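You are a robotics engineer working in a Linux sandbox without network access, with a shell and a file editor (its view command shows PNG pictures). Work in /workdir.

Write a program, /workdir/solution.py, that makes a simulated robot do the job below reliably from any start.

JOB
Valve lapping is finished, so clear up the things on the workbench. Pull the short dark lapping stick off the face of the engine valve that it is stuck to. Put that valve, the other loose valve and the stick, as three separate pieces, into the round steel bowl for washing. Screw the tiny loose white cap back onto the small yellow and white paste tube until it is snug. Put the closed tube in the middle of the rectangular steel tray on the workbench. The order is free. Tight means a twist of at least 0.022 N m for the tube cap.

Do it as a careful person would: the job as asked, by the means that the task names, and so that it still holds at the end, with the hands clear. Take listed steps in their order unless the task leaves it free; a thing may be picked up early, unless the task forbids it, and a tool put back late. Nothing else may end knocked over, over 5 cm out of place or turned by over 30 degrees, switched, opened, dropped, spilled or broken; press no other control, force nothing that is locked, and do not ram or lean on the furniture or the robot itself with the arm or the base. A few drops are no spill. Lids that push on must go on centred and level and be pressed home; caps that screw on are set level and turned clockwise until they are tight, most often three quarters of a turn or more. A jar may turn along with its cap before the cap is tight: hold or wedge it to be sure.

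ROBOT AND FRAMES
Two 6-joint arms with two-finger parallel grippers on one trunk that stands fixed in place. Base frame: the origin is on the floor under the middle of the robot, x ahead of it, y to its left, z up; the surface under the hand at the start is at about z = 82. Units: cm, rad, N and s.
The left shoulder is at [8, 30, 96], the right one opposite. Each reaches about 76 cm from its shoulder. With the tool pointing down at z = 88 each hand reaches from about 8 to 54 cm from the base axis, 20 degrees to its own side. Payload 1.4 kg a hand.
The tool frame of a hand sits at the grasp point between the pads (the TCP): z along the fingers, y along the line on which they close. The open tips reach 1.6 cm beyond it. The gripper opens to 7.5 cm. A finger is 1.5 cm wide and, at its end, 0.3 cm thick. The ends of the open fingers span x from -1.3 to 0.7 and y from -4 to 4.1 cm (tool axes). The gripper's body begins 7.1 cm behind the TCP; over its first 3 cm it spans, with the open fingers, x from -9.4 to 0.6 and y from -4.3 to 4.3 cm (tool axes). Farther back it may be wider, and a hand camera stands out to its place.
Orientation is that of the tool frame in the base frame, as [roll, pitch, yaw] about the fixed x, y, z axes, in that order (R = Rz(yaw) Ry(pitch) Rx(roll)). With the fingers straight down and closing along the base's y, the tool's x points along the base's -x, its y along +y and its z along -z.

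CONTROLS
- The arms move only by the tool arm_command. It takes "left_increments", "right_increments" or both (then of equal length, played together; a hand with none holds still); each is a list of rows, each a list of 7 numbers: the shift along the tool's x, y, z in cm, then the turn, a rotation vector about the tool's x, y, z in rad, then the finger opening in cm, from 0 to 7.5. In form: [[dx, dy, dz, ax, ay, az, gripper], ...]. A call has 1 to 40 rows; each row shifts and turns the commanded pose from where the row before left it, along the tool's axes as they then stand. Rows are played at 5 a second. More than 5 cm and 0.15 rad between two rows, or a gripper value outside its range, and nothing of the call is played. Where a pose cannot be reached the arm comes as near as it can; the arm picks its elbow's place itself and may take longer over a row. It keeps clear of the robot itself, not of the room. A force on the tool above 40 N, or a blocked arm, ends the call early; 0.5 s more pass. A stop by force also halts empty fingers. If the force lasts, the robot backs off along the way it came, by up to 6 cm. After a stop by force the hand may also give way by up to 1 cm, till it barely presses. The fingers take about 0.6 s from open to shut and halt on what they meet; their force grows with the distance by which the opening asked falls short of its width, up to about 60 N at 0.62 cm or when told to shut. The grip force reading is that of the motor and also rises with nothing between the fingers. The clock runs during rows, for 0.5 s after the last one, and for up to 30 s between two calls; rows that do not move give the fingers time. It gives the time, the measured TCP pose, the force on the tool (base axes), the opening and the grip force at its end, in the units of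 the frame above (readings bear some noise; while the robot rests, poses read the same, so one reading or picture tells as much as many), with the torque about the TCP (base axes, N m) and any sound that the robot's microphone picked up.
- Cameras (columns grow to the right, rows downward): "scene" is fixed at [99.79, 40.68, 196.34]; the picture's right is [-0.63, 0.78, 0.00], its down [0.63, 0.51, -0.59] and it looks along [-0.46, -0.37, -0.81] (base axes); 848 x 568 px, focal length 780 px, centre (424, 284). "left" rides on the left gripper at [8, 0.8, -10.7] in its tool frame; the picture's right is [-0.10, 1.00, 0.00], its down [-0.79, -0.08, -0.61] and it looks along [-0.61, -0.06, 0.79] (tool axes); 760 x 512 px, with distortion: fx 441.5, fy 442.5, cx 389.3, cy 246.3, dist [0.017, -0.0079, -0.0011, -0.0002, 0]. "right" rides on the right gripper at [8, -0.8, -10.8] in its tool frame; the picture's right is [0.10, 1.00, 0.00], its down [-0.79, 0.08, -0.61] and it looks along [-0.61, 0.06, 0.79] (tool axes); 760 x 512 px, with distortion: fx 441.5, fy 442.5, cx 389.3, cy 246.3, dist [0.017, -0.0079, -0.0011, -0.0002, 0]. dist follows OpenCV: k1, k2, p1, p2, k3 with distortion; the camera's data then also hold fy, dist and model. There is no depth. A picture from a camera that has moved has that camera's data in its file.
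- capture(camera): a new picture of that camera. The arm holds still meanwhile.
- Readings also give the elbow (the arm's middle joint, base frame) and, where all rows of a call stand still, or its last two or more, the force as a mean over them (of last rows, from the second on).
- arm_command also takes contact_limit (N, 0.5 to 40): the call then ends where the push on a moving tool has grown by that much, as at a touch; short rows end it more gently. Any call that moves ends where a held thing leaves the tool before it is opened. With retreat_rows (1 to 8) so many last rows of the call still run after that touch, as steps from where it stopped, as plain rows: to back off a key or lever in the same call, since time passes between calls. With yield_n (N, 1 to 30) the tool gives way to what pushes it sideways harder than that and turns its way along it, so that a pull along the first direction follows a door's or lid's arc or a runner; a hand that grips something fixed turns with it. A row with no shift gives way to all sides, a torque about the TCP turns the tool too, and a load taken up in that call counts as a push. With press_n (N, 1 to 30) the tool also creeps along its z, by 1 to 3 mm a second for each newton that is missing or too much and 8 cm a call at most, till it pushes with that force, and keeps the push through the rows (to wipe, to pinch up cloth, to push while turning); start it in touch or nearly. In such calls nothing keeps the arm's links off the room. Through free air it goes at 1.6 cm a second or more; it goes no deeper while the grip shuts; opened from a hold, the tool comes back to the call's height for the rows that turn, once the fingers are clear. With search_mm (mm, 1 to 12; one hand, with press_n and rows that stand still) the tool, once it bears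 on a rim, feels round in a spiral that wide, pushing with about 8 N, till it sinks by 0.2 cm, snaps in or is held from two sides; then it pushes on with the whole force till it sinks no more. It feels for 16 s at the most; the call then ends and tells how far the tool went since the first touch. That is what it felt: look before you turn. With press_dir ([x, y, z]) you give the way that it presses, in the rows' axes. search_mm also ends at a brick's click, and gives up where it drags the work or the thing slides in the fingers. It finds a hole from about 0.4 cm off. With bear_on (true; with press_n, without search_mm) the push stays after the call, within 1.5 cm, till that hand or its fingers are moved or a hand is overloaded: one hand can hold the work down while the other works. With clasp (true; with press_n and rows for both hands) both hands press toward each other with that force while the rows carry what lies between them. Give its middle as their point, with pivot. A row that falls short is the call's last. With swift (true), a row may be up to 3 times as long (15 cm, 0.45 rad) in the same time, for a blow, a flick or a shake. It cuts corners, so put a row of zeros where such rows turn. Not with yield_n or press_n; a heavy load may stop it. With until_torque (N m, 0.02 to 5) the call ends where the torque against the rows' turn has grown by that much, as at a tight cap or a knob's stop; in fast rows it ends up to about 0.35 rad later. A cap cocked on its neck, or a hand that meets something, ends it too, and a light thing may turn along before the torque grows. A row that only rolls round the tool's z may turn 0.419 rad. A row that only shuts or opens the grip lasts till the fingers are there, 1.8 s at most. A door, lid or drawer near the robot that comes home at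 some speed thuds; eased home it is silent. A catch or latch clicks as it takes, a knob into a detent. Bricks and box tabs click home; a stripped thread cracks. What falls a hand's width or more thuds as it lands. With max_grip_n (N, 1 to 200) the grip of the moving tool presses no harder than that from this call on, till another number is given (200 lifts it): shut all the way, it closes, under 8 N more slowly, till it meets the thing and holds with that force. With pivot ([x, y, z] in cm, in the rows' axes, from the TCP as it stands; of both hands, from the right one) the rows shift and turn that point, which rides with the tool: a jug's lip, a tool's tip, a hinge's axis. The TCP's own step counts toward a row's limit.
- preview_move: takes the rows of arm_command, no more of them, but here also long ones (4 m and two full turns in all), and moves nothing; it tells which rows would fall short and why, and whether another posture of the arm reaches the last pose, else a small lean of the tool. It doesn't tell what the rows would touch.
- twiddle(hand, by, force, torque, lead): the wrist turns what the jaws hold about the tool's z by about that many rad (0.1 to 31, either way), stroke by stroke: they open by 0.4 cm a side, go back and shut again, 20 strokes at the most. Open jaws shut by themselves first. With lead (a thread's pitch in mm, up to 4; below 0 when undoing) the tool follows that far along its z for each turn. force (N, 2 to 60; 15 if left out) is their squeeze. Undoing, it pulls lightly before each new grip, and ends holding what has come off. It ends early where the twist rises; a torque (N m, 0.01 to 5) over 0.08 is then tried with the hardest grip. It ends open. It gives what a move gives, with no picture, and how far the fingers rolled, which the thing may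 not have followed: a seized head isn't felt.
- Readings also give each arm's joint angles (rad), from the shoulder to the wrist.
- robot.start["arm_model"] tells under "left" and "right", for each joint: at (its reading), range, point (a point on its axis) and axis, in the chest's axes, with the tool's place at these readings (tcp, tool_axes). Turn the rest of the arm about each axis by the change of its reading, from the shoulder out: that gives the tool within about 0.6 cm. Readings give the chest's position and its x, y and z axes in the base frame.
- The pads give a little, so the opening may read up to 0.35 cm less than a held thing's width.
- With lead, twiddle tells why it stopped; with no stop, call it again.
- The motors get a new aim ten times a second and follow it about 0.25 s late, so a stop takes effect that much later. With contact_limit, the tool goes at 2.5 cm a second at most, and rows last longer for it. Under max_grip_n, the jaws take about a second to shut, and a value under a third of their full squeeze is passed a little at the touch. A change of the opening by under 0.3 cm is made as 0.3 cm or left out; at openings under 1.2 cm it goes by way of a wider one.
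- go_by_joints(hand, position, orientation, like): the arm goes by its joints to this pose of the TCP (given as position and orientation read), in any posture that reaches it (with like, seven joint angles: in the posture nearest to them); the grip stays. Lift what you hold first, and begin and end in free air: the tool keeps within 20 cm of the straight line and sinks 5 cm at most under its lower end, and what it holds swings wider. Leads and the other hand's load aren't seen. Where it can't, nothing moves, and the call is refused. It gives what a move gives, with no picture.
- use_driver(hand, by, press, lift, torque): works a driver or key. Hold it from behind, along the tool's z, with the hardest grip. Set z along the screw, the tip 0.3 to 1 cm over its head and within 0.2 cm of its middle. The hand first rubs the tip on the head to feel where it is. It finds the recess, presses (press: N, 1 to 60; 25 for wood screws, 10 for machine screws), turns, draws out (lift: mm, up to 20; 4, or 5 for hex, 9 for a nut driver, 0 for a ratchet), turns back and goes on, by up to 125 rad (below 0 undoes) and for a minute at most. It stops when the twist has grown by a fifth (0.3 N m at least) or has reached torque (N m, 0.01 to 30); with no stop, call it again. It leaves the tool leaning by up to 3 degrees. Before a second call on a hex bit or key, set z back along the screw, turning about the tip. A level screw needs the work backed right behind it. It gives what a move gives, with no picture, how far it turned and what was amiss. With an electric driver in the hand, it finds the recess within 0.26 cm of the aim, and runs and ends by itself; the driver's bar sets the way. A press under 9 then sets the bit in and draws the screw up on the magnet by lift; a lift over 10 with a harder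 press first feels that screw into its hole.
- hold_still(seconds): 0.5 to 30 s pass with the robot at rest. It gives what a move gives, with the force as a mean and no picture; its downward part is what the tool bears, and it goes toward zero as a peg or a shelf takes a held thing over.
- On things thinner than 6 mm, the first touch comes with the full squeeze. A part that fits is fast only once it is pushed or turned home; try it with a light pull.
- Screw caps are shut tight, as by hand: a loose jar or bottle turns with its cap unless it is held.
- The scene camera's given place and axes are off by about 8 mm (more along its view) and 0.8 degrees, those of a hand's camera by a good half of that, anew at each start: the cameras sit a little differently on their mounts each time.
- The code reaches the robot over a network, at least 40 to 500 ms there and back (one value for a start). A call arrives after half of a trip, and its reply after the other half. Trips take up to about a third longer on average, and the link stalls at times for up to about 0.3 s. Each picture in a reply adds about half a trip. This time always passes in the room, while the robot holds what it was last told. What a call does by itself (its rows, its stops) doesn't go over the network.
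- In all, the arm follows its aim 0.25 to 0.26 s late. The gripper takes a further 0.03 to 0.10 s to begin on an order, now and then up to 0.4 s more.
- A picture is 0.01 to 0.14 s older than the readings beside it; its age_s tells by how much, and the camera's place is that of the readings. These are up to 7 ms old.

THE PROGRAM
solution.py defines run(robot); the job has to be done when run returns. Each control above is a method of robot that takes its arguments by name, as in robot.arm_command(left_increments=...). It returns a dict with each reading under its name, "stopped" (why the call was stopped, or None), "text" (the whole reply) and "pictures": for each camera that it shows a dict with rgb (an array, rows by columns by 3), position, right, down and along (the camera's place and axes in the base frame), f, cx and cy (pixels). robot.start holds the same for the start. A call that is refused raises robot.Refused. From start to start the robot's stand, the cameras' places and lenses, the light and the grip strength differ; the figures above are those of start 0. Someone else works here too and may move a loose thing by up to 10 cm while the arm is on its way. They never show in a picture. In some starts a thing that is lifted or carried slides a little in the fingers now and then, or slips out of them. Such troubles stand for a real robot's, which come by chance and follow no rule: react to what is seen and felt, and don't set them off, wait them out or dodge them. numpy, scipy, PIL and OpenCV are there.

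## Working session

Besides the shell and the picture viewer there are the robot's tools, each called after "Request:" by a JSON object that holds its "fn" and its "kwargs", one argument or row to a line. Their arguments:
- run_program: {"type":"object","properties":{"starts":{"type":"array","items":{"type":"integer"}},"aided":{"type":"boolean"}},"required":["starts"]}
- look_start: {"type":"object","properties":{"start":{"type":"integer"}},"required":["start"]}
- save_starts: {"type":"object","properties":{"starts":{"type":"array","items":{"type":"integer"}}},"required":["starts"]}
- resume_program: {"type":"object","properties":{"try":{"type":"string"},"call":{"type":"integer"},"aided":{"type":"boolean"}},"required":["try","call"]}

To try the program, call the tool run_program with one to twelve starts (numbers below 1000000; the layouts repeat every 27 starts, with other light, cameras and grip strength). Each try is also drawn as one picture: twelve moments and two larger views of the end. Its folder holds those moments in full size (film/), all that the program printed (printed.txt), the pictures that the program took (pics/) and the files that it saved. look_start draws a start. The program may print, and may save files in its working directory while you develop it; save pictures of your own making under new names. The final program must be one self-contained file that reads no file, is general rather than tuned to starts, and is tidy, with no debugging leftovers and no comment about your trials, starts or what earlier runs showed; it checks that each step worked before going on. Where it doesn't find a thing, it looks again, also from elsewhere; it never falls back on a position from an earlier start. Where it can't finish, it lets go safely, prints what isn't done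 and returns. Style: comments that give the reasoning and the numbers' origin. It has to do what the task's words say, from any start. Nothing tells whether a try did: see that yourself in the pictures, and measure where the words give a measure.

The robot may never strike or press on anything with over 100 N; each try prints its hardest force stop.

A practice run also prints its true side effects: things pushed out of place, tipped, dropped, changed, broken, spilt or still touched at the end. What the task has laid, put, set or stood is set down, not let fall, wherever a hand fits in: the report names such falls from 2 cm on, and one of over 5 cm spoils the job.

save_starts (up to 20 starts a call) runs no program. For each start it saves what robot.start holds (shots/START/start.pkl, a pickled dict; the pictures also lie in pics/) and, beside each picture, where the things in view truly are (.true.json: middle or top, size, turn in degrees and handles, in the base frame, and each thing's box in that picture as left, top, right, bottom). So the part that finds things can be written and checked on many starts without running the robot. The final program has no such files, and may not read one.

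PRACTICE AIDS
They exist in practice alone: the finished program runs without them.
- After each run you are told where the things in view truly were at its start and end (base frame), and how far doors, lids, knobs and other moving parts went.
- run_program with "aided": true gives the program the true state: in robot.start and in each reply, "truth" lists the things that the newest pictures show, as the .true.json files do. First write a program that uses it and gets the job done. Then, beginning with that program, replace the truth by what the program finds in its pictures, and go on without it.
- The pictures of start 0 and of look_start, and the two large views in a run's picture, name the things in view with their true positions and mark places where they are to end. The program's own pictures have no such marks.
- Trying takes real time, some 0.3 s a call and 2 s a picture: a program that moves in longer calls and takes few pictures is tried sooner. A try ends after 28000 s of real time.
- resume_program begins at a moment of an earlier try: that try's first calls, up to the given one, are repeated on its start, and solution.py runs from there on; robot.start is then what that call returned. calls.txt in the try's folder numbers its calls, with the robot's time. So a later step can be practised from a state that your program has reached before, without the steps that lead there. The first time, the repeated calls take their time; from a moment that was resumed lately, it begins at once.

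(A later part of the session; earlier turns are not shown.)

```bash
cd /workdir; cat src/b_things.py
```

```text
from a_core import *  # BUILD: drop


# ---------------------------------------------------------------- the things

# How a part stands out from the wood beside it: the fall in (warmth, light, green) from
# outside to inside that counts as a full match. Each is about half the usual fall.
GREY, DARK, WHITE, YELLOW = np.array([[6.0, 0, 0], [4.0, 1.8, 0], [3.5, -0.8, 0], [0, 0, -2.5]])


def loop(count):
    """Angles round a circle, each paired with one a little further on."""
    return (np.arange(count)[:, None] + [0, 0.1]) * 2 * np.pi / count


class Rod:
    """A thing made of oval sections along its x axis.

    sections: rows of (x, half width), or of (x, half width, half height, height of the middle)
    rings: the x at which an edge runs round it
    paint: rows of (from x, to x, how it stands out); the first serves to anchor the search
    rest: (height of its origin, rise of its axis in rad) as it lies on a level top"""

    headings = np.radians(np.arange(0, 360, 4))

    def __init__(self, name, sections, rings, paint, rest):
        self.name, self.rings = name, rings
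        self.sections = np.array([s if len(s) == 4 else (*s, s[1], 0) for s in sections], float)
        self.ends = self.sections[[0, -1], 0]
        self.rest = pose([0, 0, rest[0]], rot([0, -rest[1], 0]))
        counts = [int((b - a) / 0.7) + 2 for a, b, _ in paint]
        x = np.concatenate([np.linspace(a, b, n) for (a, b, _), n in zip(paint, counts)])
        self.looks = np.repeat([look for _, _, look in paint], counts, axis=0)
        self.weights = np.repeat(np.power(counts, -0.5), counts)
        wide, _, z = self.section(x)
        widest = self.section(x + [[-0.4], [0], [0.4]])[0].max(axis=0)  # a slanted view shifts the parts
        self.inside, self.outside = (
            np.stack(np.broadcast_arrays(x[:, None], y, z[:, None]), axis=-1)
            for y in (np.outer(wide, [-0.6, 0, 0.6]), np.outer(1.2 * widest + 0.3, [-1, 1])))
        if paint[0][2] is GREY:  # a steel end must also stop where it should
            tip = np.argmax(np.abs(x[:counts[0]]))
            self.outside[tip, 0] = [x[tip] + np.sign(x[tip]) * 0.9, 0, z[tip]]
        self.anchor = np.array([np.mean(paint[0][:2]), 0, 0])
        self.middle = np.array([self.ends.mean(), 0, self.section(self.ends.mean())[2]])
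        self.hull = np.vstack([self.ring(x, 12)[:, 0] for x in self.sections[:, 0]])

    def section(self, x):
        return [np.interp(x, self.sections[:, 0], column) for column in self.sections.T[1:]]

    def ring(self, x, count):
        wide, high, z = self.section(x)
        angle = loop(count)
        return np.stack([x + 0 * angle, wide * np.cos(angle), z + high * np.sin(angle)], axis=-1)

    def outline(self, eye):
        """Point pairs on the edges that an eye at this place would see if nothing hid them."""
        x = np.arange(self.ends[0] + 0.1, self.ends[1] - 0.05, 0.16)[:, None] + [0, 0.02]
        wide, high, z = self.section(x)
        ey, ez = -(eye[2] - z), eye[1]  # across the line of sight
        size = np.hypot(wide * ey, high * ez) + 1e-9
        sides = [np.stack([x, k * wide ** 2 * ey / size, z + k * high ** 2 * ez / size], axis=-1) for k in (1, -1)]
        return np.vstack(sides + [self.ring(x, int(8 + 32 * self.section(x)[0])) for x in self.rings])

    def beyond_rim(self, points):
        """About how far points are from the thing as seen from above, when it lies."""
        x = points[..., 0]
        return np.maximum(np.abs(points[..., 1]) - self.section(x)[0], np.maximum(self.ends[0] - x, x - self.ends[1]))

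    def gap(self, points):
        """About how far points are from the thing; below zero inside."""
        x, y, z = np.moveaxis(points, -1, 0)
        wide, high, middle = self.section(x)
        radial = np.hypot(y, z - middle) * (1 - 1 / (np.hypot(y / wide, (z - middle) / high) + 1e-9))
        return np.maximum(np.where(np.hypot(y, z - middle) < 0.01, -high, radial),
                          np.maximum(self.ends[0] - x, x - self.ends[1]))


class Cap(Rod):
    """The cap is sought as a white spot, however it lies. Its axis runs from its mouth to its top."""

    headings = np.zeros(1)

    def __init__(self):
        super().__init__("cap", [(0, 0.72), (0.835, 0.71)], [0, 0.835], [(0, 0.835, WHITE)], (0, np.pi / 2))
        spokes = self.ring(0, 12)[:, 0].reshape(2, 6, 3).swapaxes(0, 1) / 0.72
        self.inside, self.outside = 0.35 * spokes + [0.5, 0, 0], 1.3 * spokes + [0.4, 0, 0]
        self.looks, self.weights = np.tile(WHITE, (6, 1)), np.ones(6)

    def beyond_rim(self, points):
        return np.linalg.norm(points - [0.4, 0, 0], axis=-1) - 0.75


class Vessel:
    """An open steel vessel whose rim is a rectangle with round corners; its origin is on the bench."""

    rest, anchor, middle = np.eye(4), np.zeros(3), np.zeros(3)
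    floor = 0.5  # the height at which things came to rest in it

    def __init__(self, name, half_size, corner, height, lip, wall):
        self.name, self.corner, self.height, self.lip, self.wall = name, corner, height, lip, wall
        self.straight = np.array(half_size) - corner
        self.headings = np.radians(np.arange(0, 180, 5)) if self.straight.any() else np.zeros(1)
        self.inside, self.outside = (self.rim(out, 32)[:, :1] for out in (-0.5, 0.7))
        self.looks, self.weights = np.tile(GREY, (32, 1)), np.ones(32)

    def beyond_rim(self, points):
        over = np.abs(points[..., :2]) - self.straight
        return np.linalg.norm(np.maximum(over, 0), axis=-1) + np.minimum(over.max(axis=-1), 0) - self.corner

    def rim(self, out, count):
        spokes = np.stack([np.cos(loop(count)), np.sin(loop(count)), 0 * loop(count)], axis=-1)
        points = 8 * spokes
        for _ in range(12):
            points += spokes * (out - self.beyond_rim(points))[..., None]
        return points + self.height * UP

    def outline(self, eye):
        return np.r_[self.rim(0, 70), self.rim(-self.lip, 70) - 0.1 * UP]

    def gap(self, points):
        """About how far points are from the wall, which leans in by `wall` from the lip to the floor."""
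        out, below = self.beyond_rim(points), self.height - points[..., 2]
        inward = -out - self.lip - 0.2 - self.wall * np.clip(below / self.height, 0, 1)
        return np.maximum(np.maximum(out, inward), -below)


def valve_sections(head):
    return [(0, head), (0.14, head), (0.34, 0.76 * head), (0.7, 0.4), (1.1, 0.27), (1.5, 0.24), (6.8, 0.24)]


# Sizes in cm, measured in calibrated hand pictures. Valves and stick have their origin on
# the valve's face, the tube at the tip of its nozzle, the cap in its mouth.
VALVE_PAINT = [(2.1, 6.5, GREY), (0.1, 0.5, DARK)]
STICK_SECTIONS = [(-6.68, 0.58), (-5.15, 0.58), (-5.1, 0.4), (-1.35, 0.4), (-1.3, 0.46), (-0.5, 0.66), (-0.01, 0.95)]
STICK_PAINT = [(-6.3, -5.4, GREY), (-4.6, -0.4, DARK)]
TUBE_BODY = [(-6.22, 1.99, 0.03, -0.71), (-5.2, 1.83, 0.22, -0.58), (-3.2, 1.5, 0.55, -0.31),
             (-2.0, 1.28, 0.8, -0.13), (-1.1, 1.07, 0.98, 0), (-0.923, 0.952), (-0.55, 0.36)]
TUBE_PAINT = [(-4.9, -3.5, YELLOW), (-6.0, -5.7, WHITE), (-2.8, -1.4, WHITE)]

LOOSE_VALVE = Rod("loose valve", valve_sections(1.05), [0, 1.8, 6.8], VALVE_PAINT, (1.05, -0.12))
FREED_VALVE = Rod("freed valve", valve_sections(1.24), [0, 1.8, 6.8], VALVE_PAINT, (1.21, -0.145))
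STICK = Rod("stick", STICK_SECTIONS, [-6.68, -5.15, -0.01], STICK_PAINT, (0.9, 0.05))
PAIR = Rod("stick with its valve", STICK_SECTIONS + valve_sections(1.24), [-6.68, -5.15, 0, 1.8, 6.8],
           VALVE_PAINT + STICK_PAINT, (1.22, 0.096))
TUBE = Rod("tube", TUBE_BODY + [(-0.51, 0.326), (0, 0.326)], [-6.22, -5.2, -0.923, 0], TUBE_PAINT, (1.04, 0.05))
CAP = Cap()
BOWL = Vessel("bowl", (7.3, 7.3), 7.3, height=5.85, lip=0.6, wall=1.2)
TRAY = Vessel("tray", (10.0, 6.8), 2.8, height=3.95, lip=0.85, wall=1.2)


# ---------------------------------------------------------------- finding things

WORK_AREA = (26.5, 76), (-44, 44)  # the part of the bench top that the hands reach, and a rim's width more
SHOULDER, SPAN = np.array([8, 30]), 60  # a hand takes nothing that lies farther from its shoulder


def lying(shape, x, y, heading):
    """The pose of a thing at rest on the bench, with its anchor over (x, y)."""
    T = pose(R=rot(heading * UP)) @ shape.rest
    return pose([x, y, BENCH] - apply(T, shape.anchor) * [1, 1, 0]) @ T


def heading_of(T):
    return np.arctan2(T[1, 0], T[0, 0])


def middle_of(shape, T):
    return apply(T, shape.middle)


def place_of(shape, T):
    return np.r_[apply(T, shape.anchor)[:2], heading_of(T) * (len(shape.headings) > 1)]


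def at_rest(shape, T):
    """The pose that a thing comes to on the bench when it is let go at T."""
    if shape is not CAP:
        return lying(shape, *place_of(shape, T))
    if abs(T[2, 0]) > 0.5:  # it is so squat that it falls onto a face from 60 degrees
        height, turn = 0.42, [0, -np.sign(T[2, 0]) * np.pi / 2, 0]
    else:
        height, turn = 0.72, heading_of(T) * UP
    return pose([*middle_of(CAP, T)[:2], BENCH + height], rot(turn)) @ pose(-CAP.middle)


def likeness(shape, places, views):
    """For rows of (x, y, heading): how much it looks as if the thing lay there, up to 1.

    A part that no view shows counts as a miss, with half its weight."""
    count = shape.inside.shape[1]
    local = apply(lying(shape, 0, 0, 0), np.concatenate([shape.inside, shape.outside], axis=1))
    x, y, heading = places.T[:, :, None, None]
    flat = (local[..., 0] + 1j * local[..., 1]) * np.exp(1j * heading) + x + 1j * y
    points = np.stack(np.broadcast_arrays(flat.real, flat.imag, local[..., 2]), axis=-1)
    total, seen = np.zeros((2, len(places), len(local)))
    for view in views:
        near = view.within(view.project(points[:, 0, 0]), -120)
        values = sample(view.layers, view.project(points[near]))
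        level = np.einsum("pmkc,mc->pmk", values[..., :3], shape.looks)
        inside = (level[..., :count].mean(axis=-1) + level[..., :count].min(axis=-1)) / 2
        weight = (values[..., 3].min(axis=-1) > 0.99) * view.sharpness(points[near, :, 0])
        total[near] += weight * np.tanh(1.3 * np.maximum(level[..., count:].min(axis=-1) - inside, -0.5))
        seen[near] += weight
    return total / (seen + 1e-9) @ shape.weights / (np.where(seen > 0, 1, 0.5) @ shape.weights)


def spots(shape, views, others):
    """Places on the bench that are greyer (or yellower) than the wood, where the anchor may be."""
    grid = bench_grid(*WORK_AREA, 0.15, apply(lying(shape, 0, 0, 0), shape.inside[0, 0])[2])
    total, seen = np.zeros((2, *grid.shape[:2]), np.float32)
    for view in views:
        values = sample(view.layers, view.project(grid))
        weight = (values[..., 3] > 0.99) * view.sharpness(grid)
        if weight.any():
            fall = np.percentile(values[weight > 0][:, :3], 60, axis=0) - values[..., :3]
            total += weight * np.clip(fall @ shape.looks[0], 0, 1.5)
            seen += weight
    level = blur(total / (seen + 1e-9), 1)
    if isinstance(shape, Vessel):
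        return grid[::7, ::7][blur(level, 20)[::7, ::7] > 0.5][:, :2]
    level -= cv2.morphologyEx(level, cv2.MORPH_OPEN, np.ones((27, 27)))  # nothing over 4 cm wide
    level[np.linalg.norm(np.abs(grid[..., :2]) - SHOULDER, axis=-1) > SPAN] = 0
    for other, T in others.items():
        level[other.beyond_rim(apply(inv(T), grid)) < 0.6] = 0
    peaks = (level > 0.3) & (level >= cv2.dilate(level, np.ones((5, 5))) - 0.03)
    ranked = grid[peaks][np.argsort(-level[peaks]), :2]
    _, first = np.unique(np.round(ranked / 0.6), axis=0, return_index=True)
    return ranked[np.sort(first)[:400]]


def search(shape, views, others, guess=None):
    """The likeliest resting pose of a thing in the views, and how well it fits, up to 1."""
    found = spots(shape, views, others)
    places = np.dstack(np.broadcast_arrays(found[:, :1], found[:, 1:], shape.headings))
    best = []
    for start in range(0, len(places), 30):
        part = places[start:start + 30]
        scores = likeness(shape, part.reshape(-1, 3), views).reshape(len(part), -1)
        best += zip(scores.max(axis=1), part[np.arange(len(part)), scores.argmax(axis=1)])
    found = [(None, 0.0)] if guess is None else [confirm(shape, guess, views)]
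    if not best:
        return found[0]
    places = np.array([place for _, place in sorted(best, key=lambda item: -item[0])[:20]])
    ahead, aside, turn = np.array(list(itertools.product((0, -1, 1, -3, 3), (0, -1, 1), (0, -1, 1)))).T
    for size in (0.5, 0.4, 0.3, 0.2, 0.1):
        shift = size * (ahead + 1j * aside) * np.exp(1j * places[:, 2:])
        tries = places[:, None] + np.dstack([shift.real, shift.imag, 0 * shift.real + 0.12 * size * turn * (len(shape.headings) > 1)])
        scores = likeness(shape, tries.reshape(-1, 3), views).reshape(len(places), -1)
        places = tries[np.arange(len(places)), scores.argmax(axis=1)]
    ranked = places[np.argsort(-scores.max(axis=1))]
    while len(ranked) and len(found) < 4:
        found.append(confirm(shape, lying(shape, *ranked[0]), views))
        ranked = ranked[np.linalg.norm((ranked - ranked[0]) * [1, 1, 2], axis=1) > 0.8]
    return max(found, key=lambda item: item[1])


def confirm(shape, T, views):
    """A resting pose near T made exact, and how well colours and edges bear it out, up to 1."""
    def worth(view):
        points = apply(T, shape.inside[:, 0])
        return (sample(view.layers, view.project(points))[:, 3] * view.sharpness(points)).mean()

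    views = sorted(views, key=worth, reverse=True)[:3]
    if shape is CAP and views:
        T = cap_attitude(middle_of(CAP, T), views[0])
    T, on_edges = fit_lying(shape, T, views)
    return T, (likeness(shape, place_of(shape, T)[None], views)[0] + on_edges) / 2


def cap_attitude(spot, view):
    """The pose of the cap near a spot; a fall may have left it on its side or mouth up."""
    edges, shifts = blur(view.edges, 1.2), bench_grid((-0.45, 0.46), (-0.45, 0.46), 0.075, 0).reshape(-1, 3)
    turns = [[0, -np.pi / 2, 0]] + [heading * UP for heading in np.radians(np.arange(0, 180, 12))]
    poses = [at_rest(CAP, pose(spot, rot(turn)) @ pose(-CAP.middle)) for turn in turns]
    T, _ = max((best_shift(CAP, T, shifts, view, edges, 1) for T in poses), key=lambda item: item[1])
    # Of the face that shows, a mouth's rim is lighter than its inside by 0.3 to 0.6, a top's by 0.05 at most.
    flip = pose(2 * CAP.middle, rot(np.pi * UP))
    if apply(inv(T), view.camera[:3, 3])[0] > 0:
        T = T @ flip
    rim, inside = (sample(view.layers, view.project(apply(T, share * CAP.ring(0, 24)[:, 0])))[:, 1]
                   for share in (0.86, 0.5))
    return at_rest(CAP, T if np.median(rim - inside) > 0.16 else T @ flip)


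def in_fingers(points, opening):
    """Which points (tool frame) lie inside a finger or the gripper's body."""
    x, y, z = np.moveaxis(points, -1, 0)
    y = np.abs(y) - opening / 2
    finger = (z < 1.7) & (x > -0.75 - 0.85 * (1.6 - z)) & (y > -0.1) & (y < np.interp(z, [-4.5, -1, 1.6], [2.3, 0.9, 0.4]))
    return (x < 0.72) & (z > -10) & (finger | ((z < -6) & (x > -9.4) & (y + opening / 2 < 5)))


def visible(points, view, things, hands):
    """Which points no thing and no hand (pose, opening) hides from a view."""
    eye = view.camera[:3, 3]
    way = points[:, None] + unit(eye - points)[:, None] * np.r_[0.05:1:0.05, 1:9:0.12][:, None]
    hidden = np.zeros(way.shape[:2], bool)
    for shape, T in things:
        hidden |= shape.gap(apply(inv(T), way)) < -0.025
    for tool, opening in hands:
        hidden |= in_fingers(apply(inv(tool), way), opening)
    uv = view.project(points)
    return ~hidden.any(axis=1) & view.within(uv)


def edge_score(view, edges, outlines):
    """How well each of many outlines follows clean edges; print, with edges all ways, counts nothing."""
    uv = view.project(outlines)
    length = np.linalg.norm(uv[..., 1, :] - uv[..., 0, :], axis=-1).mean(axis=0)
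    uv, n = with_normals(uv)
    across, along = edge_strength(edges, uv, n), edge_strength(edges, uv, n[..., ::-1] * [-1, 1])
    return (across - along) / (across + along + 0.02) * view.within(uv) @ length / length.sum()


def scout(pairs, frame, spread, view, edges):
    """The pixels at which an outline fits best, sought widely so that no neighbouring edge
    misleads the exact fit: random poses, drawn ever nearer to the best ones so far."""
    local, chance, best = apply(inv(frame), pairs), np.random.default_rng(0), np.zeros((1, 6))

    def moved(x):
        return apply(frame, local + x[:, None, None, :3] + np.cross(x[:, None, None, 3:], local))

    for scale, softness in ((1.3, 2.5), (0.5, 2), (0.25, 1.5), (0.12, 1)):
        x = best[chance.integers(len(best), size=2000)] + scale * spread * chance.normal(size=(2000, 6))
        soft = blur(edges, softness)
        score = in_parts(lambda x: edge_score(view, soft, moved(x)), x, 200) - 0.005 * ((x / spread) ** 2).sum(axis=1)
        best = x[np.argsort(-score)[:40]]
    return view.project(moved(best[:1])[0, :, 0])


def fit_outlines(things, freedoms, views, holders=None):
    """Move things (shape, pose) onto the edges in the views.

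    A freedom is (frame, spread): how far a thing may be shifted along and turned about that
    frame's axes. For held things, `holders` tells which view's hand each belongs to.
    Returns the poses, the share of each outline that lies on edges, and how far the last
    view's hand is from where the calibration has it, if the first one's is right."""
    held, count = holders is not None, len(things)
    play = 0.3 if held else 0.12  # the calibration is less exact far from the survey's postures
    spread = np.concatenate([s for _, s in freedoms] + [[play] * 3] * (len(views) - 1))

    def shifts(x):
        return np.r_[0, 0, 0, x[6 * count:]].reshape(-1, 3)

    def poses(x):
        return [pose(shifts(x)[holders[i] if held else 0]) @ F @ step(x[6 * i:6 * i + 6]) @ inv(F) @ T
                for i, ((_, T), (F, _)) in enumerate(zip(things, freedoms))]

    def outline(x):
        moved = poses(x)
        return [views[k].project(apply(moved[i], pairs) - shifts(x)[k]) for k, i, pairs in parts]

    def visible_parts(x):
        for k, view in enumerate(views):
            seen = [(shape, pose(-shifts(x)[k]) @ T) for (shape, _), T in zip(things, poses(x))]
            hands = [(pose(shift - shifts(x)[k]) @ v.tool, v.opening) for v, shift in zip(views, shifts(x)) if held]
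            for i, (shape, T) in enumerate(seen):
                pairs = shape.outline(apply(inv(T), view.camera[:3, 3]))
                points = apply(T, pairs[:, 0])
                keep = visible(points, view, seen, hands)
                if not held:
                    keep &= sample(view.layers, view.project(points))[:, 3] > 0.99
                if keep.sum() > 4:
                    yield k, i, pairs[keep]

    x, marks = np.zeros(len(spread)), []
    edges = [view.edges if held else view.edges * view.layers[..., 3:] for view in views]
    parts = list(visible_parts(x))
    for k, i, pairs in parts:
        frame, own = freedoms[i]
        wide = np.hypot(own, np.repeat([play * (k != (holders[i] if held else 0)), 0], 3))
        marks.append(scout(apply(things[i][1], pairs), frame, wide, views[k], edges[k]))
    x = least_squares(lambda x: np.concatenate([(uv[:, 0] - mark).ravel() / 5 for uv, mark in zip(outline(x), marks)]
                                               + [x / spread]), x, x_scale=spread).x
    for reaches in ((4, 3), (3, 2)):  # what is hidden changes as the things move
        parts = list(visible_parts(x))
        if not parts:
            return poses(x), np.zeros(count), np.zeros(3)
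        x, fits = snap_outline(outline, [edges[k] for k, _, _ in parts], x, spread, reaches)
    fits = [np.concatenate([fit for fit, part in zip(fits, parts) if part[1] == i] + [[]]) for i in range(count)]
    return poses(x), np.array([fit.sum() / max(len(fit), 15) for fit in fits]), shifts(x)[-1]


def fit_lying(shape, T, views):
    """Move a thing on the bench onto the edges in the views. Returns its pose and the share of
    its outline that fits. Only a vessel is large enough to show an error in the camera's height."""
    height = 0.25 if isinstance(shape, Vessel) else 0.03
    freedom = pose(T[:3, 3]), np.array([0.5, 0.5, height, 0.003, 0.003, 0.15])
    (T,), (fit,), _ = fit_outlines([(shape, T)], [freedom], views)
    return at_rest(shape, T), fit


def best_shift(shape, T, shifts, view, edges, stride):
    """The pose T, shifted to where the thing's outline follows the edges best, and its score there."""
    eye = apply(inv(T), view.camera[:3, 3])
    pairs = shape.outline(eye)[::stride]
    pairs = apply(T, pairs[shape.gap(pairs[:, 0] + 0.1 * unit(eye)) > -0.03])
    scores = edge_score(view, edges, pairs + shifts[:, None, None])
    return pose(shifts[scores.argmax()]) @ T, scores.max()


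def look_into(vessel, at, view):
    """Wipe all edges from a view but those inside a vessel that are not the vessel's own."""
    def pixels(out, down):
        return [view.project(apply(at, vessel.rim(out, 60)[:, 0] - down * UP)).round().astype(np.int32)]

    inside = cv2.fillPoly(np.zeros(view.size[::-1], np.uint8), pixels(-vessel.lip - 0.35, 0), 1)
    cv2.polylines(inside, pixels(-0.45 - vessel.wall, vessel.height - vessel.floor), True, 0, 9)
    view.edges *= (inside * view.layers[..., 3])[..., None]


def on_floor(shape, vessel, at, view):
    """The likeliest pose of a thing in a vessel, and how well its outline follows edges there.

    Steel does not stand out from steel by its colour, so only edges count. Those of the
    thing are then wiped from the view, so that it is not found twice."""
    grid = bench_grid((-7, 7), (-7, 7), 0.17, 0).reshape(-1, 3)
    shifts = grid[vessel.beyond_rim(grid) < -3.4] @ at[:3, :3].T  # half a piece's length from the rim
    edges, centred = blur(view.edges, 1.5), pose(-shape.middle * [1, 0, 0]) @ shape.rest
    poses = [pose(at[:3, 3] + vessel.floor * UP, rot(heading * UP)) @ centred for heading in shape.headings]
    T, score = max((best_shift(shape, T, shifts, view, edges, 3) for T in poses), key=lambda item: item[1])
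    for a, b in zip(shape.sections[:, 0], shape.sections[1:, 0]):
        corners = view.project(apply(T, np.r_[shape.ring(a, 12), shape.ring(b, 12)][:, 0]))
        corners = cv2.convexHull(corners.round().astype(np.int32))
        cv2.polylines(cv2.fillPoly(view.edges, [corners], 0), [corners], True, 0, 7)
    return T, score
```

```bash
cd /workdir; cat dev/faults.py; wc -l runs/030_*/log.txt; cat runs/030_start100/printed.txt | tail -20
```

```text
"fault injection for aided practice runs: dev/faults.txt holds {start: [fault,...]}"
import os,re,collections,numpy as np
def install(G):
    start=int(re.search(r'start(\d+)',os.getcwd())[1]); faults=eval(open('/workdir/dev/faults.txt').read()).get(start,[])
    J,A,Setback=G['Job'],G['Arm'],G['Setback']; count=collections.Counter(); armed={}
    def due(*key):
        count[key]+=1
        return next((f for f in faults if f[:len(key)+1]==(*key,count[key])),None)
    def drop(arm):
        arm.fingers(arm.width+1.8); arm.fingers(0); G['LOG']('   INJECTED slip',arm.side,arm.load.name,arm.tool[:3,3]); raise Setback('injected slip')
    send,travel=A.send,A.travel
    def send2(arm,aims,**k):
        share=armed.pop(arm.side,None)
        if share is None: return send(arm,aims,**k)
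        send(arm,aims[:max(1,int(share*len(aims)))],**k); drop(arm)
    def travel2(arm,goal,things):
        f=arm.load is not None and due('slip',arm.load.name)
        if f: armed[arm.side]=f[3]
        return travel(arm,goal,things)
    A.send,A.travel=send2,travel2
    catch,turn,take_cap,close=J.catch_thread,J.turn_cap,J.take_cap,J.close_tube
    def catch2(job,height):
        if due('rest'):  # leave the cap resting on the nozzle
            job.capped=True; job.move_cap((job.FIRST,height),(job.FIRST,-.2)); G['LOG']('   INJECTED release'); raise Setback('injected slide-off')
        return catch(job,height)
    def turn2(job,depth):
        if due('tube in stroke'): drop(job.right)
        return turn(job,depth)
    def take_cap2(job):
        f=due('topple')
        for _ in range(f[2] if f else 0):  # tip the cap the wrong way
            L=job.left; CAP=G['CAP']; T=job.known[CAP]; flip=G['pose'](2*CAP.middle,G['rot']([0,0,np.pi])); gf=job.grasp_for
            job.grasp_for=lambda arm,sh,T,any_way=False:gf(arm,sh,T@flip,True)
            job.take(L,CAP); del job.grasp_for; L.grip=L.grip@flip; job.lay_on_bench(L,0); job.known[CAP]=G['at_rest'](CAP,job.known[CAP]@flip); G['LOG']('   INJECTED topple')
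        return take_cap(job)
    def close2(job):
        if due('believe capped'): job.capped=True
        return close(job)
    J.catch_thread,J.turn_cap,J.take_cap,J.close_tube=catch2,turn2,take_cap2,close2
   279 runs/030_start100/log.txt
   272 runs/030_start101/log.txt
   272 runs/030_start102/log.txt
   246 runs/030_start103/log.txt
   240 runs/030_start104/log.txt
   228 runs/030_start105/log.txt
  1537 total
Setback: injected slip.
Setback: injected slip.
Setback: the tube lies 1.7 cm from the middle of the tray.
Setback: the tube lies 1.7 cm from the middle of the tray.
Setback: the tube lies 1.7 cm from the middle of the tray.
Setback: the tube lies 1.7 cm from the middle of the tray.
Not done: the closed tube into the tray.
```

```bash
cd /workdir; grep -n -A22 "INJECTED slip" runs/030_start100/log.txt | cut -c1-220 | head -90
```

```text
20: 36   118s    INJECTED slip left loose valve [62.44 26.45 93.4 ]
21- 36   118s   SETBACK in put_into injected slip
22- 36   118s recover 
23- 36   118s stow left loose valve bowl 2.20
24- 36   118s take_from bowl left loose valve
25- 36   118s seen_in bowl loose valve
26- 36   118s look_at [63.56 24.07 82.  ] 28 -2
27- 38   124s    search bowl [63.55 24.11  0.  ] 0.88 [0]
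28- 38   124s    on_floor loose valve [-1.74 -1.54  1.14 -1.05] 0.61 [0]
29- 38   124s    (negative test)
30- 38   124s    on_floor freed valve [-0.2   1.37  1.22 -1.47] 0.25 [0]
31- 38   124s seen_in bowl loose valve
32- 38   124s look_at [63.55 24.11 82.  ] 28 -2
33- 40   131s    search bowl [63.58 23.95  0.  ] 0.86 [0]
34- 40   131s    on_floor loose valve [-1.74 -1.54  1.14 -1.05] 0.63 [0]
35- 40   131s    (negative test)
36- 40   131s    on_floor freed valve [ 0.14  1.54  1.22 -1.47] 0.24 [0]
37- 40   131s separate 
38- 40   131s take left stick with its valve
39- 42   143s    search stick with its valve [53.53 10.68 -0.42] 0.86 [0]
40- 43   148s    settle left [46.69 13.76 86.29] miss [-0.03  0.13 -0.11] [ 0.  -0.1  0.2] q [ 0.39  0.56  1.59  0.66  1.52 -0.08] [1]
41- 46   153s    fingers left w 0.68 [1]
42- 46   153s    holds stick with its valve [-2.54  0.    1.68] [-0.97  0.01  0.26] tip z 82.18
--
212:226   555s    INJECTED slip right tube [ 61.23 -14.38  91.1 ]
213-226   555s   SETBACK in put_into injected slip
214-226   555s recover 
215-226   555s stow right tube tray
216-226   555s take_from tray right tube
217-226   555s seen_in tray tube
218-226   555s look_at [ 62.32 -16.07  82.  ] 28 -2
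219-229   566s    search tray [ 62.33 -16.16   1.59] 0.86 [0]
220-229   566s    on_floor tube [ 1.08 -1.35  1.09  1.75] 0.65 [0]
221-229   566s    (negative test)
222-229   566s    on_floor tube [-1.92 -4.14  1.09  1.68] 0.30 [0]
223-229   566s seen_in tray tube
224-229   566s look_at [ 62.33 -16.16  82.  ] 28 -2
225-231   584s    search tray [ 62.4  -16.39   1.59] 0.86 [0]
226-231   584s    on_floor tube [ 1.07 -1.35  1.09  1.75] 0.65 [0]
227-231   584s    (negative test)
228-231   584s    on_floor tube [-1.94 -4.13  1.09  1.68] 0.30 [0]
229-231   584s   SETBACK in stow the tube lies 1.7 cm from the middle of the tray
230-231   584s recover 
231-231   584s stow right tube tray
232-231   584s take_from tray right tube
233-231   584s seen_in tray tube
234-231   584s look_at [ 62.4  -16.39  82.  ] 28 -2
```

```bash
cd /workdir; cat src/a_core.py | sed -n 1,140p; ls runs/030_start100
```

```text
import itertools

import cv2
import numpy as np
from scipy.optimize import least_squares
from scipy.spatial.transform import Rotation

BENCH = 82.0  # given height of the bench top; the calibration makes it exact by definition
UP = np.array([0.0, 0.0, 1.0])


# ---------------------------------------------------------------- geometry (cm, rad)

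def rot(vector):
    return cv2.Rodrigues(np.asarray(vector, float))[0]


def turn_of(R):
    return Rotation.from_matrix(R[:3, :3]).as_rotvec()


def pose(place=(0, 0, 0), R=np.eye(3)):
    T = np.eye(4)
    T[:3, :3], T[:3, 3] = R, place
    return T


def step(x):
    """The pose reached by the shift x[:3] and the turn x[3:]."""
    return pose(x[:3], rot(x[3:6]))


def inv(T):
    return pose(-T[:3, :3].T @ T[:3, 3], T[:3, :3].T)


def apply(T, points):
    return np.asarray(points, float) @ T[:3, :3].T + T[:3, 3]


def unit(v):
    return v / np.linalg.norm(v, axis=-1, keepdims=True)


def axes(*columns):
    """The rotation nearest to three rounded axes."""
    return Rotation.from_matrix(np.array(columns).T).as_matrix()


def read_tool(reply, side):
    return pose(reply[side + "_position"],
                Rotation.from_euler("xyz", reply[side + "_orientation"]).as_matrix())


def read_camera(picture):
    return pose(picture["position"], axes(picture["right"], picture["down"], picture["along"]))


# ---------------------------------------------------------------- the arms' kinematics

JOINTS = [0, 1, 3, 4, 5, 6]  # the third of the seven listed joints has no range


class Kinematics:
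    """One arm's model, and what has to be added to its readings to get the true poses."""

    # Spread expected of: joint zeros, shift and tilt of the arm's foot, shift and turn of
    # the camera against where the fingers' outline puts it.
    SPREAD = np.repeat([0.04, 0.04, 0.5, 0.015, 0.25, 0.01], 3)

    def __init__(self, start, side):
        model = start["arm_model"][side]
        chest = pose(start["chest position"], axes(*start["chest axes"]))
        self.side = side
        self.mirror = 1 if side == "left" else -1
        self.at = np.array(model["at"])[JOINTS]
        self.low, self.high = np.array(model["range"])[JOINTS].T
        self.points = apply(chest, np.array(model["point"])[JOINTS])
        self.axes = unit(np.array(model["axis"])[JOINTS]) @ chest[:3, :3].T
        self.tool_at = chest @ pose(model["tcp"], axes(*model["tool_axes"]))
        self.given_mount = inv(read_tool(start, side)) @ read_camera(start["pictures"][side])
        self.mount = self.given_mount  # the camera as seen from the fingers
        self.errors = np.zeros(18)

    def forward(self, q, with_jacobian=False):
        T, points, directions = np.eye(4), [], []
        for point, axis, angle in zip(self.points, self.axes, q - self.at):
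            points.append(apply(T, point))
            directions.append(T[:3, :3] @ axis)
            R = rot(axis * angle)
            T = T @ pose(point - R @ point, R)
        T = T @ self.tool_at
        if not with_jacobian:
            return T
        return T, np.c_[np.cross(directions, T[:3, 3] - np.array(points)), directions].T

    def inverse(self, goal, q, margin=0.0):
        """Joint angles near q at which the tool reads `goal`, or None."""
        weight = np.repeat([1.0, 15.0], 3)  # a radian counts as the hand's length
        for _ in range(30):
            T, jacobian = self.forward(q, True)
            miss = np.r_[goal[:3, 3] - T[:3, 3], turn_of(goal @ inv(T))] * weight
            if np.linalg.norm(miss) < 0.005:
                return q
            jacobian = jacobian * weight[:, None]
            change = np.linalg.solve(jacobian.T @ jacobian + 0.3 * np.eye(6), jacobian.T @ miss)
            change *= min(1.0, 0.5 / np.abs(change).max())
            q = np.clip(q + change, self.low + margin, self.high - margin)
        return None

    def correction(self, q, errors):
        """(before, after) such that the true camera is before @ read tool @ after."""
        foot = pose(self.points[0])
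        before = (foot @ step(errors[6:12]) @ inv(foot)
                  @ self.forward(q + errors[:6]) @ inv(self.forward(q)))
        return before, self.mount @ step(errors[12:])

    def true_tool(self, q, read=None):
        before, after = self.correction(q, self.errors)
        return before @ (self.forward(q) if read is None else read) @ after @ inv(self.mount)

    def true_inverse(self, goal, q, margin=0.0):
        """Joint readings at which the fingers truly are at `goal`, or None."""
        foot = pose(self.points[0])
        aim = (foot @ inv(step(self.errors[6:12])) @ inv(foot) @ goal
               @ self.mount @ inv(step(self.errors[12:])) @ inv(self.mount))
        q = self.inverse(aim, q + self.errors[:6], margin)
        return None if q is None else q - self.errors[:6]


# ---------------------------------------------------------------- pictures

# Corners of a finger, measured in hand pictures: (x, y beyond its pad, z) in the tool frame.
FINGER_FRONT = np.array([[0.587, -0.039, 1.552], [0.613, 0.213, 1.656], [0.594, 0.321, 1.359],
                         [0.587, 0.695, -0.757], [0.597, 0.827, -1.272], [0.602, 2.168, -4.533]])
FINGER_BACK = np.array([[-0.673, -0.025, 1.516], [-3.629, 0.073, -2.087]])
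FINGER_PLATE = np.array([[0.606, -3.1, -6.243], [0.588, -1.137, -6.23]])  # on one finger only


def on_finger(corners, opening, sign):
calls.txt
film
film.png
log.txt
pics
printed.txt
rec.pkl
solution.py
states.pkl
```

```bash
cd /workdir; for s in 101 102 104 105; do echo == $s; grep -A16 "INJECTED slip" runs/030_start$s/log.txt | grep -v "negative test" | cut -c1-170 | head -60; done
```

```text
== 101
 80   195s    INJECTED slip left stick [57.57 17.06 92.86]
 80   195s   SETBACK in put_into injected slip
 80   195s recover 
 80   195s stow left stick bowl 0.00
 80   195s take_from bowl left stick
 80   195s seen_in bowl stick
 80   195s look_at [57.18 17.13 82.  ] 28 -2
 82   201s    search bowl [57.25 17.35  0.  ] 0.89 [0]
 82   201s    on_floor stick [ 1.84 -0.37  1.23 -0.21] 0.43 [0]
 82   201s    on_floor loose valve [0.16 2.   1.14 2.79] 0.57 [0]
 82   201s    on_floor freed valve [ 2.38 -1.06  1.22  2.93] 0.16 [0]
 86   220s    settle left [59.07 16.98 86.75] miss [ 0.13 -0.03  0.17] [-0.  -0.2  0.1] q [0.22 0.89 1.02 0.72 1.56 0.05] [3]
 88   224s    fingers left w 0.66 [1]
 88   224s    holds stick [-1.88  0.    2.63] [-0.89  0.    0.45] tip z 83.03
 89   225s put_into left bowl 0.00
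 91   229s    search bowl [57.29 17.4   0.  ] 0.86 [0]
--
283   637s    INJECTED slip right tube [ 52.26 -21.26  91.26]
283   637s   SETBACK in put_into injected slip
283   637s recover 
283   637s stow right tube tray
283   637s take_from tray right tube
283   637s seen_in tray tube
283   637s look_at [ 54.42 -22.65  82.  ] 28 -2
285   640s    search tray [ 54.35 -23.07   1.55] 0.88 [0]
285   640s    on_floor tube [-0.89  3.88  1.09 -1.47] 0.54 [0]
285   640s    on_floor tube [0.83 5.56 1.09 3.07] 0.29 [0]
289   669s    settle right [ 53.59 -20.48  86.66] miss [-0.07 -0.09 -0.01] [ 0.   0.3 -0.2] q [0.13 0.91 0.94 1.2  1.6  1.6 ] [2]
291   673s    fingers right w 2.33 [1]
291   673s    holds tube [-1.82  0.    0.45] [-1.   -0.01 -0.05] tip z 82.39
292   675s put_into right tray 0.00
294   677s    search tray [ 56.47 -24.02   1.55] 0.42 [0]
294   677s find tray
== 102
 69   193s    INJECTED slip left stick [41.31 13.42 86.78]
 69   193s   SETBACK in lay_on_bench injected slip
 69   193s recover 
 69   193s separate 
 69   193s lay_ready right left
 69   193s lay_on_bench right 3
 71   200s set_down right T[37.25  3.22 83.86] x[-0.94  0.29  0.2 ] 4.50
 72   202s    settle right [37.25  3.22 84.86] miss [ 0.04  0.02 -0.08] [ 0.  -0.2  0.1] q [0.68 1.08 0.76 1.39 1.4  0.98] [1]
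 74   204s    fingers right w 1.55 [1]
 76   207s stow left stick bowl 0.00
 76   207s take left stick
 79   215s    search stick [38.02  7.96 -0.55] 0.75 [0]
 81   220s    search stick [38.03  7.85 -0.55] 0.71 [0]
 82   225s    settle left [40.21  6.52 86.26] miss [ 0.14  0.02 -0.01] [0.1 0.1 0. ] q [ 0.6   0.5   1.68  0.63  1.58 -0.01] [1]
 85   230s find stick
 85   230s look_at [40.16  6.55 82.73] 23
 87   232s    search stick [38.    8.1  -0.55] 0.80 [0]
--
113   303s    INJECTED slip left freed valve [60.57 14.4  94.74]
113   303s   SETBACK in put_into injected slip
113   303s recover 
113   303s stow left freed valve bowl -2.20
113   303s take_from bowl left freed valve
113   303s seen_in bowl freed valve
113   303s look_at [63.06 17.49 82.  ] 28 -2
115   309s    search bowl [63.07 17.62  0.  ] 0.87 [0]
115   309s    on_floor stick [ 1.33  1.84  1.23 -0.56] 0.52 [0]
115   309s    on_floor loose valve [ 0.29  1.17  1.14 -0.35] 0.45 [0]
115   309s    on_floor freed valve [ 0.96 -0.53  1.22 -0.21] 0.49 [0]
115   309s    on_floor freed valve [ 1.3   2.36  1.22 -0.42] 0.18 [0]
117   327s    settle left [62.85 17.34 86.76] miss [-0.04 -0.09  0.19] [-0.5 -1.  -0.2] q [ 0.22  1.09  0.65  0.89  1.56 -0.05] [1]
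119   331s    fingers left w 0.00 [1]
120   332s    fingers left w 2.39 [1]
120   332s   SETBACK in take_from the left hand missed the freed valve
--
166   490s    INJECTED slip right tube [34.84  1.58 94.16]
166   490s   SETBACK in close_tube injected slip
166   490s recover 
166   490s close_tube 
166   490s take right tube
168   494s    search tube [34.01  2.46  2.23] 0.78 [0]
170   500s    search tube [33.94  2.48  2.24] 0.76 [0]
171   505s    settle right [32.46  4.37 86.16] miss [0.1  0.12 0.12] [ 0.2 -0.1 -0.4] q [0.82 0.66 1.41 1.04 1.55 1.74] [1]
174   511s    fingers right w 2.64 [1]
174   511s    holds tube [1.82 0.   0.78] [ 1.    0.01 -0.05] tip z 82.21
177   518s    settle right [34.72  1.77 94.12] miss [-0.01  0.05 -0.21] [-0.2 -0.5  0.1] q [0.45 0.76 1.53 1.04 0.4  1.34] [1]
179   523s    settle left [33.44  3.94 98.08] miss [-0.01 -0.06 -0.09] [ 0.  -0.1  0.2] q [ 0.74  0.27  1.52  1.02  1.47 -0.26] [1]
181   523s    measure tube in right [ 1.75 -0.14  0.9 ] x[ 1.    0.   -0.04] fit 0.65 | cap in right [ 1.51 -0.12  0.91] x[ 1.   -0.01 -0.04] fit 0.77 | cap on tube [-0.2
181   523s grip_cap 0.24
182   529s    move_cap -175>-125 h 1.20 at [1.24 0.1  0.18] F [-4.38 -3.42  0.92] Tz 0.024 [1]
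183   530s    settle left [33.53  3.66 96.46] miss [ 0.08 -0.04 -0.13] [ 0.2 -0.1  0.2] q [0.63 0.26 1.63 0.92 1.43 0.53] [1]
184   532s    fingers left w 1.40 [1]
== 104
 36   108s    INJECTED slip left loose valve [52.06 22.43 98.75]
 36   108s   SETBACK in put_into injected slip
 36   108s recover 
 36   108s stow left loose valve bowl 2.20
 36   108s take_from bowl left loose valve
 36   108s seen_in bowl loose valve
 36   108s look_at [56.67 23.39 82.  ] 28 -2
 38   113s    search bowl [56.83 23.5   0.  ] 0.87 [0]
 38   113s    on_floor loose valve [-0.86 -0.87  1.14 -2.58] 0.69 [0]
 38   113s    on_floor freed valve [-1.05  2.31  1.22  1.54] 0.25 [0]
 43   127s    settle left [56.64 23.05 86.8 ] miss [-0.14  0.08 -0.07] [0.2 0.3 0. ] q [0.14 0.93 0.9  0.99 1.75 0.67] [4]
 45   130s    fingers left w 0.38 [1]
 45   130s    holds loose valve [-2.2   0.    1.61] [ 0.97 -0.   -0.23] tip z 82.58
 46   132s put_into left bowl 2.20
 48   135s    search bowl [56.85 23.56  0.  ] 0.86 [0]
 48   135s set_down left T[57.83 25.66 84.86] x[-0.91  0.12 -0.39] 8.35
--
185   416s    INJECTED slip right tube [34.8   2.17 94.18]
185   416s   SETBACK in tighten_cap injected slip
186   418s    fingers left w 2.82 [1]
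187   419s recover 
187   419s close_tube 
187   419s take right tube
190   427s    search tube [32.91  5.31  2.12] 0.82 [0]
192   431s    search tube [32.84  5.33  2.12] 0.79 [0]
193   436s    settle right [31.58  7.37 86.16] miss [ 0.14 -0.12  0.06] [ 0.1  0.2 -0.4] q [0.88 0.7  1.34 1.04 1.6  1.86] [1]
196   440s    fingers right w 2.72 [1]
196   440s    holds tube [1.98 0.   0.77] [ 1.    0.   -0.05] tip z 82.21
199   447s    settle right [34.74  1.72 93.97] miss [-0.02  0.02 -0.13] [-0.1 -0.3  0.1] q [0.45 0.77 1.52 1.01 0.45 1.3 ] [1]
201   451s    settle left [33.45  3.92 98.18] miss [-0.05 -0.17  0.03] [ 0.   0.2 -0.1] q [ 0.73  0.28  1.48  0.99  1.42 -0.21] [1]
203   451s    measure tube in right [ 1.91 -0.21  0.83] x[ 1.   -0.04 -0.04] fit 0.65 | cap in right [ 1.54 -0.2   0.91] x[ 1.   -0.04 -0.05] fit 0.84 | cap on tube [-0.3
203   451s grip_cap 0.37
204   456s    move_cap -175>-125 h 1.20 at [1.17 0.1  0.14] F [-5.31 -4.7  -0.5 ] Tz 0.094 [1]
205   457s    settle left [33.48  3.41 96.43] miss [-0.09 -0.01 -0.07] [0.3 0.  0. ] q [0.66 0.26 1.61 0.87 1.44 0.55] [1]
== 105
 53   149s    INJECTED slip left stick with its valve [40.74  4.   87.42]
 53   149s   SETBACK in present_valve injected slip
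 53   149s recover 
 53   149s separate 
 53   149s take left stick with its valve
 55   151s    search stick with its valve [47.71  1.95 -0.11] 0.82 [0]
 56   156s    settle left [40.26  2.79 86.29] miss [ 0.04 -0.1   0.03] [-0.1  0.   0. ] q [0.7  0.58 1.53 0.7  1.75 0.53] [1]
 59   160s    fingers left w 0.65 [1]
 59   160s    holds stick with its valve [-2.82  0.    1.76] [-0.97  0.01  0.25] tip z 82.18
 60   161s present_valve 
 62   165s    settle left [35.82  0.78 87.12] miss [-0.21  0.08 -0.1 ] [0.4 0.3 0.1] q [ 0.5   0.33  2.23 -0.19  1.01  0.81] [1]
 63   169s pull_off 
 64   170s    settle right [41.23 -1.98 88.09] miss [-0.08  0.03  0.22] [ 0.1 -0.2  0.3] q [0.35 0.63 1.66 0.43 0.73 0.57] [1]
 66   170s    measure stick with its valve in left [-2.91  0.03  1.75] x[-0.97  0.02  0.25] fit 0.70 e [ 0.21  0.04 -0.18] [2]
 67   172s    settle right [41.31 -0.   86.5 ] miss [0.01 0.01 0.15] [ 0.  -0.3  0.1] q [0.39 0.68 1.66 0.35 0.74 0.62] [1]
 69   172s    measure stick with its valve in left [-2.89  0.08  1.68] x[-0.97  0.03  0.25] fit 0.68 e [ 0.13  0.   -0.11] [2]
 72   176s    settle right [41.28  0.09 86.48] miss [-0.04 -0.09  0.04] [-0.2  0.4 -0.4] q [0.39 0.69 1.66 0.32 0.71 0.63] [3]
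--
 89   206s    INJECTED slip left stick [58.5  25.55 95.34]
 89   206s   SETBACK in put_into injected slip
 89   206s recover 
 89   206s stow left stick bowl 0.00
 89   206s take_from bowl left stick
 89   206s seen_in bowl stick
 89   206s look_at [62.36 23.1  82.  ] 28 -2
 91   212s    search bowl [62.29 22.77  0.  ] 0.87 [0]
 91   212s    on_floor stick [0.82 1.5  1.23 1.82] 0.47 [0]
 91   212s    on_floor loose valve [ 1.65 -1.75  1.14  0.7 ] 0.52 [0]
 91   212s    on_floor freed valve [-0.03  0.61  1.22  1.68] 0.29 [0]
 91   212s seen_in bowl stick
 91   212s look_at [62.29 22.77 82.  ] 28 -2
 93   222s    search bowl [62.35 22.8   0.  ] 0.88 [0]
 93   222s    on_floor stick [0.82 1.5  1.23 1.82] 0.47 [0]
 93   222s    on_floor loose valve [ 1.82 -1.75  1.14  0.7 ] 0.50 [0]
--
132   326s    INJECTED slip left cap [36.61 10.62 97.57]
132   326s   SETBACK in close_tube injected slip
132   326s recover 
132   326s close_tube 
132   326s take_cap 
132   326s take left cap
135   333s    search cap [40.97  6.17  1.    0.  ] 0.97 [0]
137   336s    search cap [40.99  6.13  1.    0.  ] 0.94 [0]
138   338s    settle left [40.99  6.13 86.18] miss [ 0.01 -0.06  0.21] [-0.3 -0.3 -0. ] q [ 0.61  0.84  1.08  1.17  1.56 -0.02] [1]
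141   343s    fingers left w 1.43 [1]
141   343s    holds cap [-0.04  0.    1.82] [-0.  0. -1.] tip z 82.22
142   344s take right tube
145   353s    settle right [34.74  1.77 93.99] miss [-0.11 -0.1   0.03] [-0.1 -0.2  0.3] q [0.42 0.76 1.53 1.06 0.38 1.35] [1]
147   358s    ! heard thud
147   358s    fingers left w 3.23 [1]
148   361s    fingers left w 0.00 [1]
148   361s    INJECTED slip left cap [ 32.84   4.87 101.12]
148   361s   SETBACK in close_tube injected slip
148   361s recover 
148   361s lay_on_bench right -10
150   370s set_down right T[36.86 -9.97 83.94] x[-1.  0.  0.] 4.50
151   371s    settle right [36.86 -9.97 84.94] miss [0.04 0.03 0.04] [ 0.4 -0.3 -0.2] q [0.5  0.6  1.56 0.95 1.54 0.55] [1]
153   373s    fingers right w 3.90 [1]
155   375s close_tube 
155   375s take_cap 
```

```bash
cd /workdir; sed -n '/148   361s    INJECTED/,$p' runs/030_start105/log.txt | cut -c1-170 | head -70; cat dev/exp.py
```

```text
148   361s    INJECTED slip left cap [ 32.84   4.87 101.12]
148   361s   SETBACK in close_tube injected slip
148   361s recover 
148   361s lay_on_bench right -10
150   370s set_down right T[36.86 -9.97 83.94] x[-1.  0.  0.] 4.50
151   371s    settle right [36.86 -9.97 84.94] miss [0.04 0.03 0.04] [ 0.4 -0.3 -0.2] q [0.5  0.6  1.56 0.95 1.54 0.55] [1]
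153   373s    fingers right w 3.90 [1]
155   375s close_tube 
155   375s take_cap 
155   375s take left cap
158   382s    search cap [28.54 -9.27  0.   -0.01] 0.27 [0]
158   382s find cap
158   382s look_at [33.11  4.41 82.42] 23
160   384s    search cap [ 28.74 -15.41   0.     0.  ] 0.26 [0]
160   384s look_at [33.11  4.41 82.  ] 32
162   388s    search cap [39.4 -7.  -1.   0. ] 0.81 [0]
162   388s look_at [39.4  -7.   82.42] 23
165   395s    search cap [39.23 -7.01 -1.    0.  ] 0.86 [0]
168   405s    search cap [39.26 -7.27 -1.    0.  ] 0.45 [0]
168   405s find cap
168   405s look_at [39.23 -7.01 82.42] 23
171   416s    search cap [39.22 -7.01 -1.    0.  ] 0.87 [0]
174   426s    search cap [39.27 -7.25 -1.    0.  ] 0.39 [0]
174   426s find cap
174   426s look_at [39.22 -7.01 82.42] 23
177   437s    search cap [39.27 -6.98 -1.    0.  ] 0.85 [0]
180   447s    search cap [39.28 -7.24 -1.    0.  ] 0.47 [0]
180   447s find cap
180   447s look_at [39.27 -6.98 82.42] 23
183   458s    search cap [39.21 -7.   -1.    0.  ] 0.84 [0]
186   468s    search cap [39.28 -7.26 -1.    0.  ] 0.42 [0]
186   468s find cap
186   468s look_at [39.21 -7.   82.42] 23
189   478s    search cap [39.22 -6.99 -1.    0.  ] 0.86 [0]
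192   489s    search cap [39.27 -7.23 -1.    0.  ] 0.43 [0]
192   489s   SETBACK in take the left hand gets no hold of the cap
192   489s recover 
192   489s close_tube 
192   489s take_cap 
192   489s take left cap
194   491s    search cap [39.3  -7.25 -1.    0.  ] 0.47 [0]
194   491s find cap
194   491s look_at [39.22 -6.99 82.42] 23
197   502s    search cap [39.23 -7.   -1.    0.  ] 0.85 [0]
200   512s    search cap [39.26 -7.24 -1.    0.  ] 0.46 [0]
200   512s find cap
200   512s look_at [39.23 -7.   82.42] 23
203   523s    search cap [39.23 -7.01 -1.    0.  ] 0.86 [0]
206   534s    search cap [39.29 -7.28 -1.    0.  ] 0.42 [0]
206   534s find cap
206   534s look_at [39.23 -7.01 82.42] 23
209   544s    search cap [39.21 -7.02 -1.    0.  ] 0.86 [0]
212   554s    search cap [39.28 -7.23 -1.    0.  ] 0.42 [0]
212   554s find cap
212   554s look_at [39.21 -7.02 82.42] 23
215   565s    search cap [39.2  -6.99 -1.    0.  ] 0.84 [0]
218   575s    search cap [39.23 -7.27 -1.    0.  ] 0.44 [0]
218   575s find cap
218   575s look_at [39.2  -6.99 82.42] 23
221   585s    search cap [39.2  -7.01 -1.    0.  ] 0.86 [0]
224   596s    search cap [39.26 -7.32 -1.    0.  ] 0.43 [0]
224   596s   SETBACK in take the left hand gets no hold of the cap
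224   596s recover 
224   596s close_tube 
224   596s take_cap 
224   596s take left cap
226   599s    search cap [39.3  -7.29 -1.    0.  ] 0.44 [0]
226   599s find cap
226   599s look_at [39.2  -7.01 82.42] 23
229   609s    search cap [39.23 -7.02 -1.    0.  ] 0.84 [0]
import sys,pickle,traceback; sys.path.insert(0,'/workdir/dev')
import prog,trace_run; from prog import *
SHAPES={s.name:s for s in vars(prog).values() if isinstance(s,(Rod,Vessel))}
def restore(job,run,n):
    st=pickle.load(open(f'/workdir/runs/{run}/states.pkl','rb'))[n]; job.known={SHAPES[k]:T for k,T in st['known'].items()}
    if 'flags' in st: job.apart,job.capped,job.link.sounds,sw,un=st['flags']; job.stowed={SHAPES[k]:[SHAPES[x] for x in v] for k,v in sw.items()}; job.unchecked={SHAPES[x] for x in un}
    for a,d in zip(job.arms,st['arms']): vars(a).update(d); a.load=SHAPES.get(d['load'])
def offline(run,n,live=None):
    "a Job in the state before call n+1 of a run; its robot replays the record, or is live"
    rec=trace_run.Rec(live,f'/workdir/runs/{run}',n if live else 10**6); rec.calls=list(rec.old[:n]); rec.hook=lambda *a:None
    job=Job(rec); rec.job=job; restore(job,run,n); job.link.reply=[r for c,k,r in rec.calls if c!='capture'][-1]
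    return job,rec
def resume(run,n,f):
    def go(robot):
        job,rec=offline(run,n,robot); out=open('log.txt','w'); trace_run.instrument(vars(prog),rec,out)
        try: f(job)
        except Exception: print(traceback.format_exc().splitlines()[-1]); print(traceback.format_exc(),file=out)
        finally: pickle.dump((rec.start,rec.calls),open('rec.pkl','wb')); rec.keep(); pickle.dump(rec.states,open('states.pkl','wb')); out.close()
    return go
```

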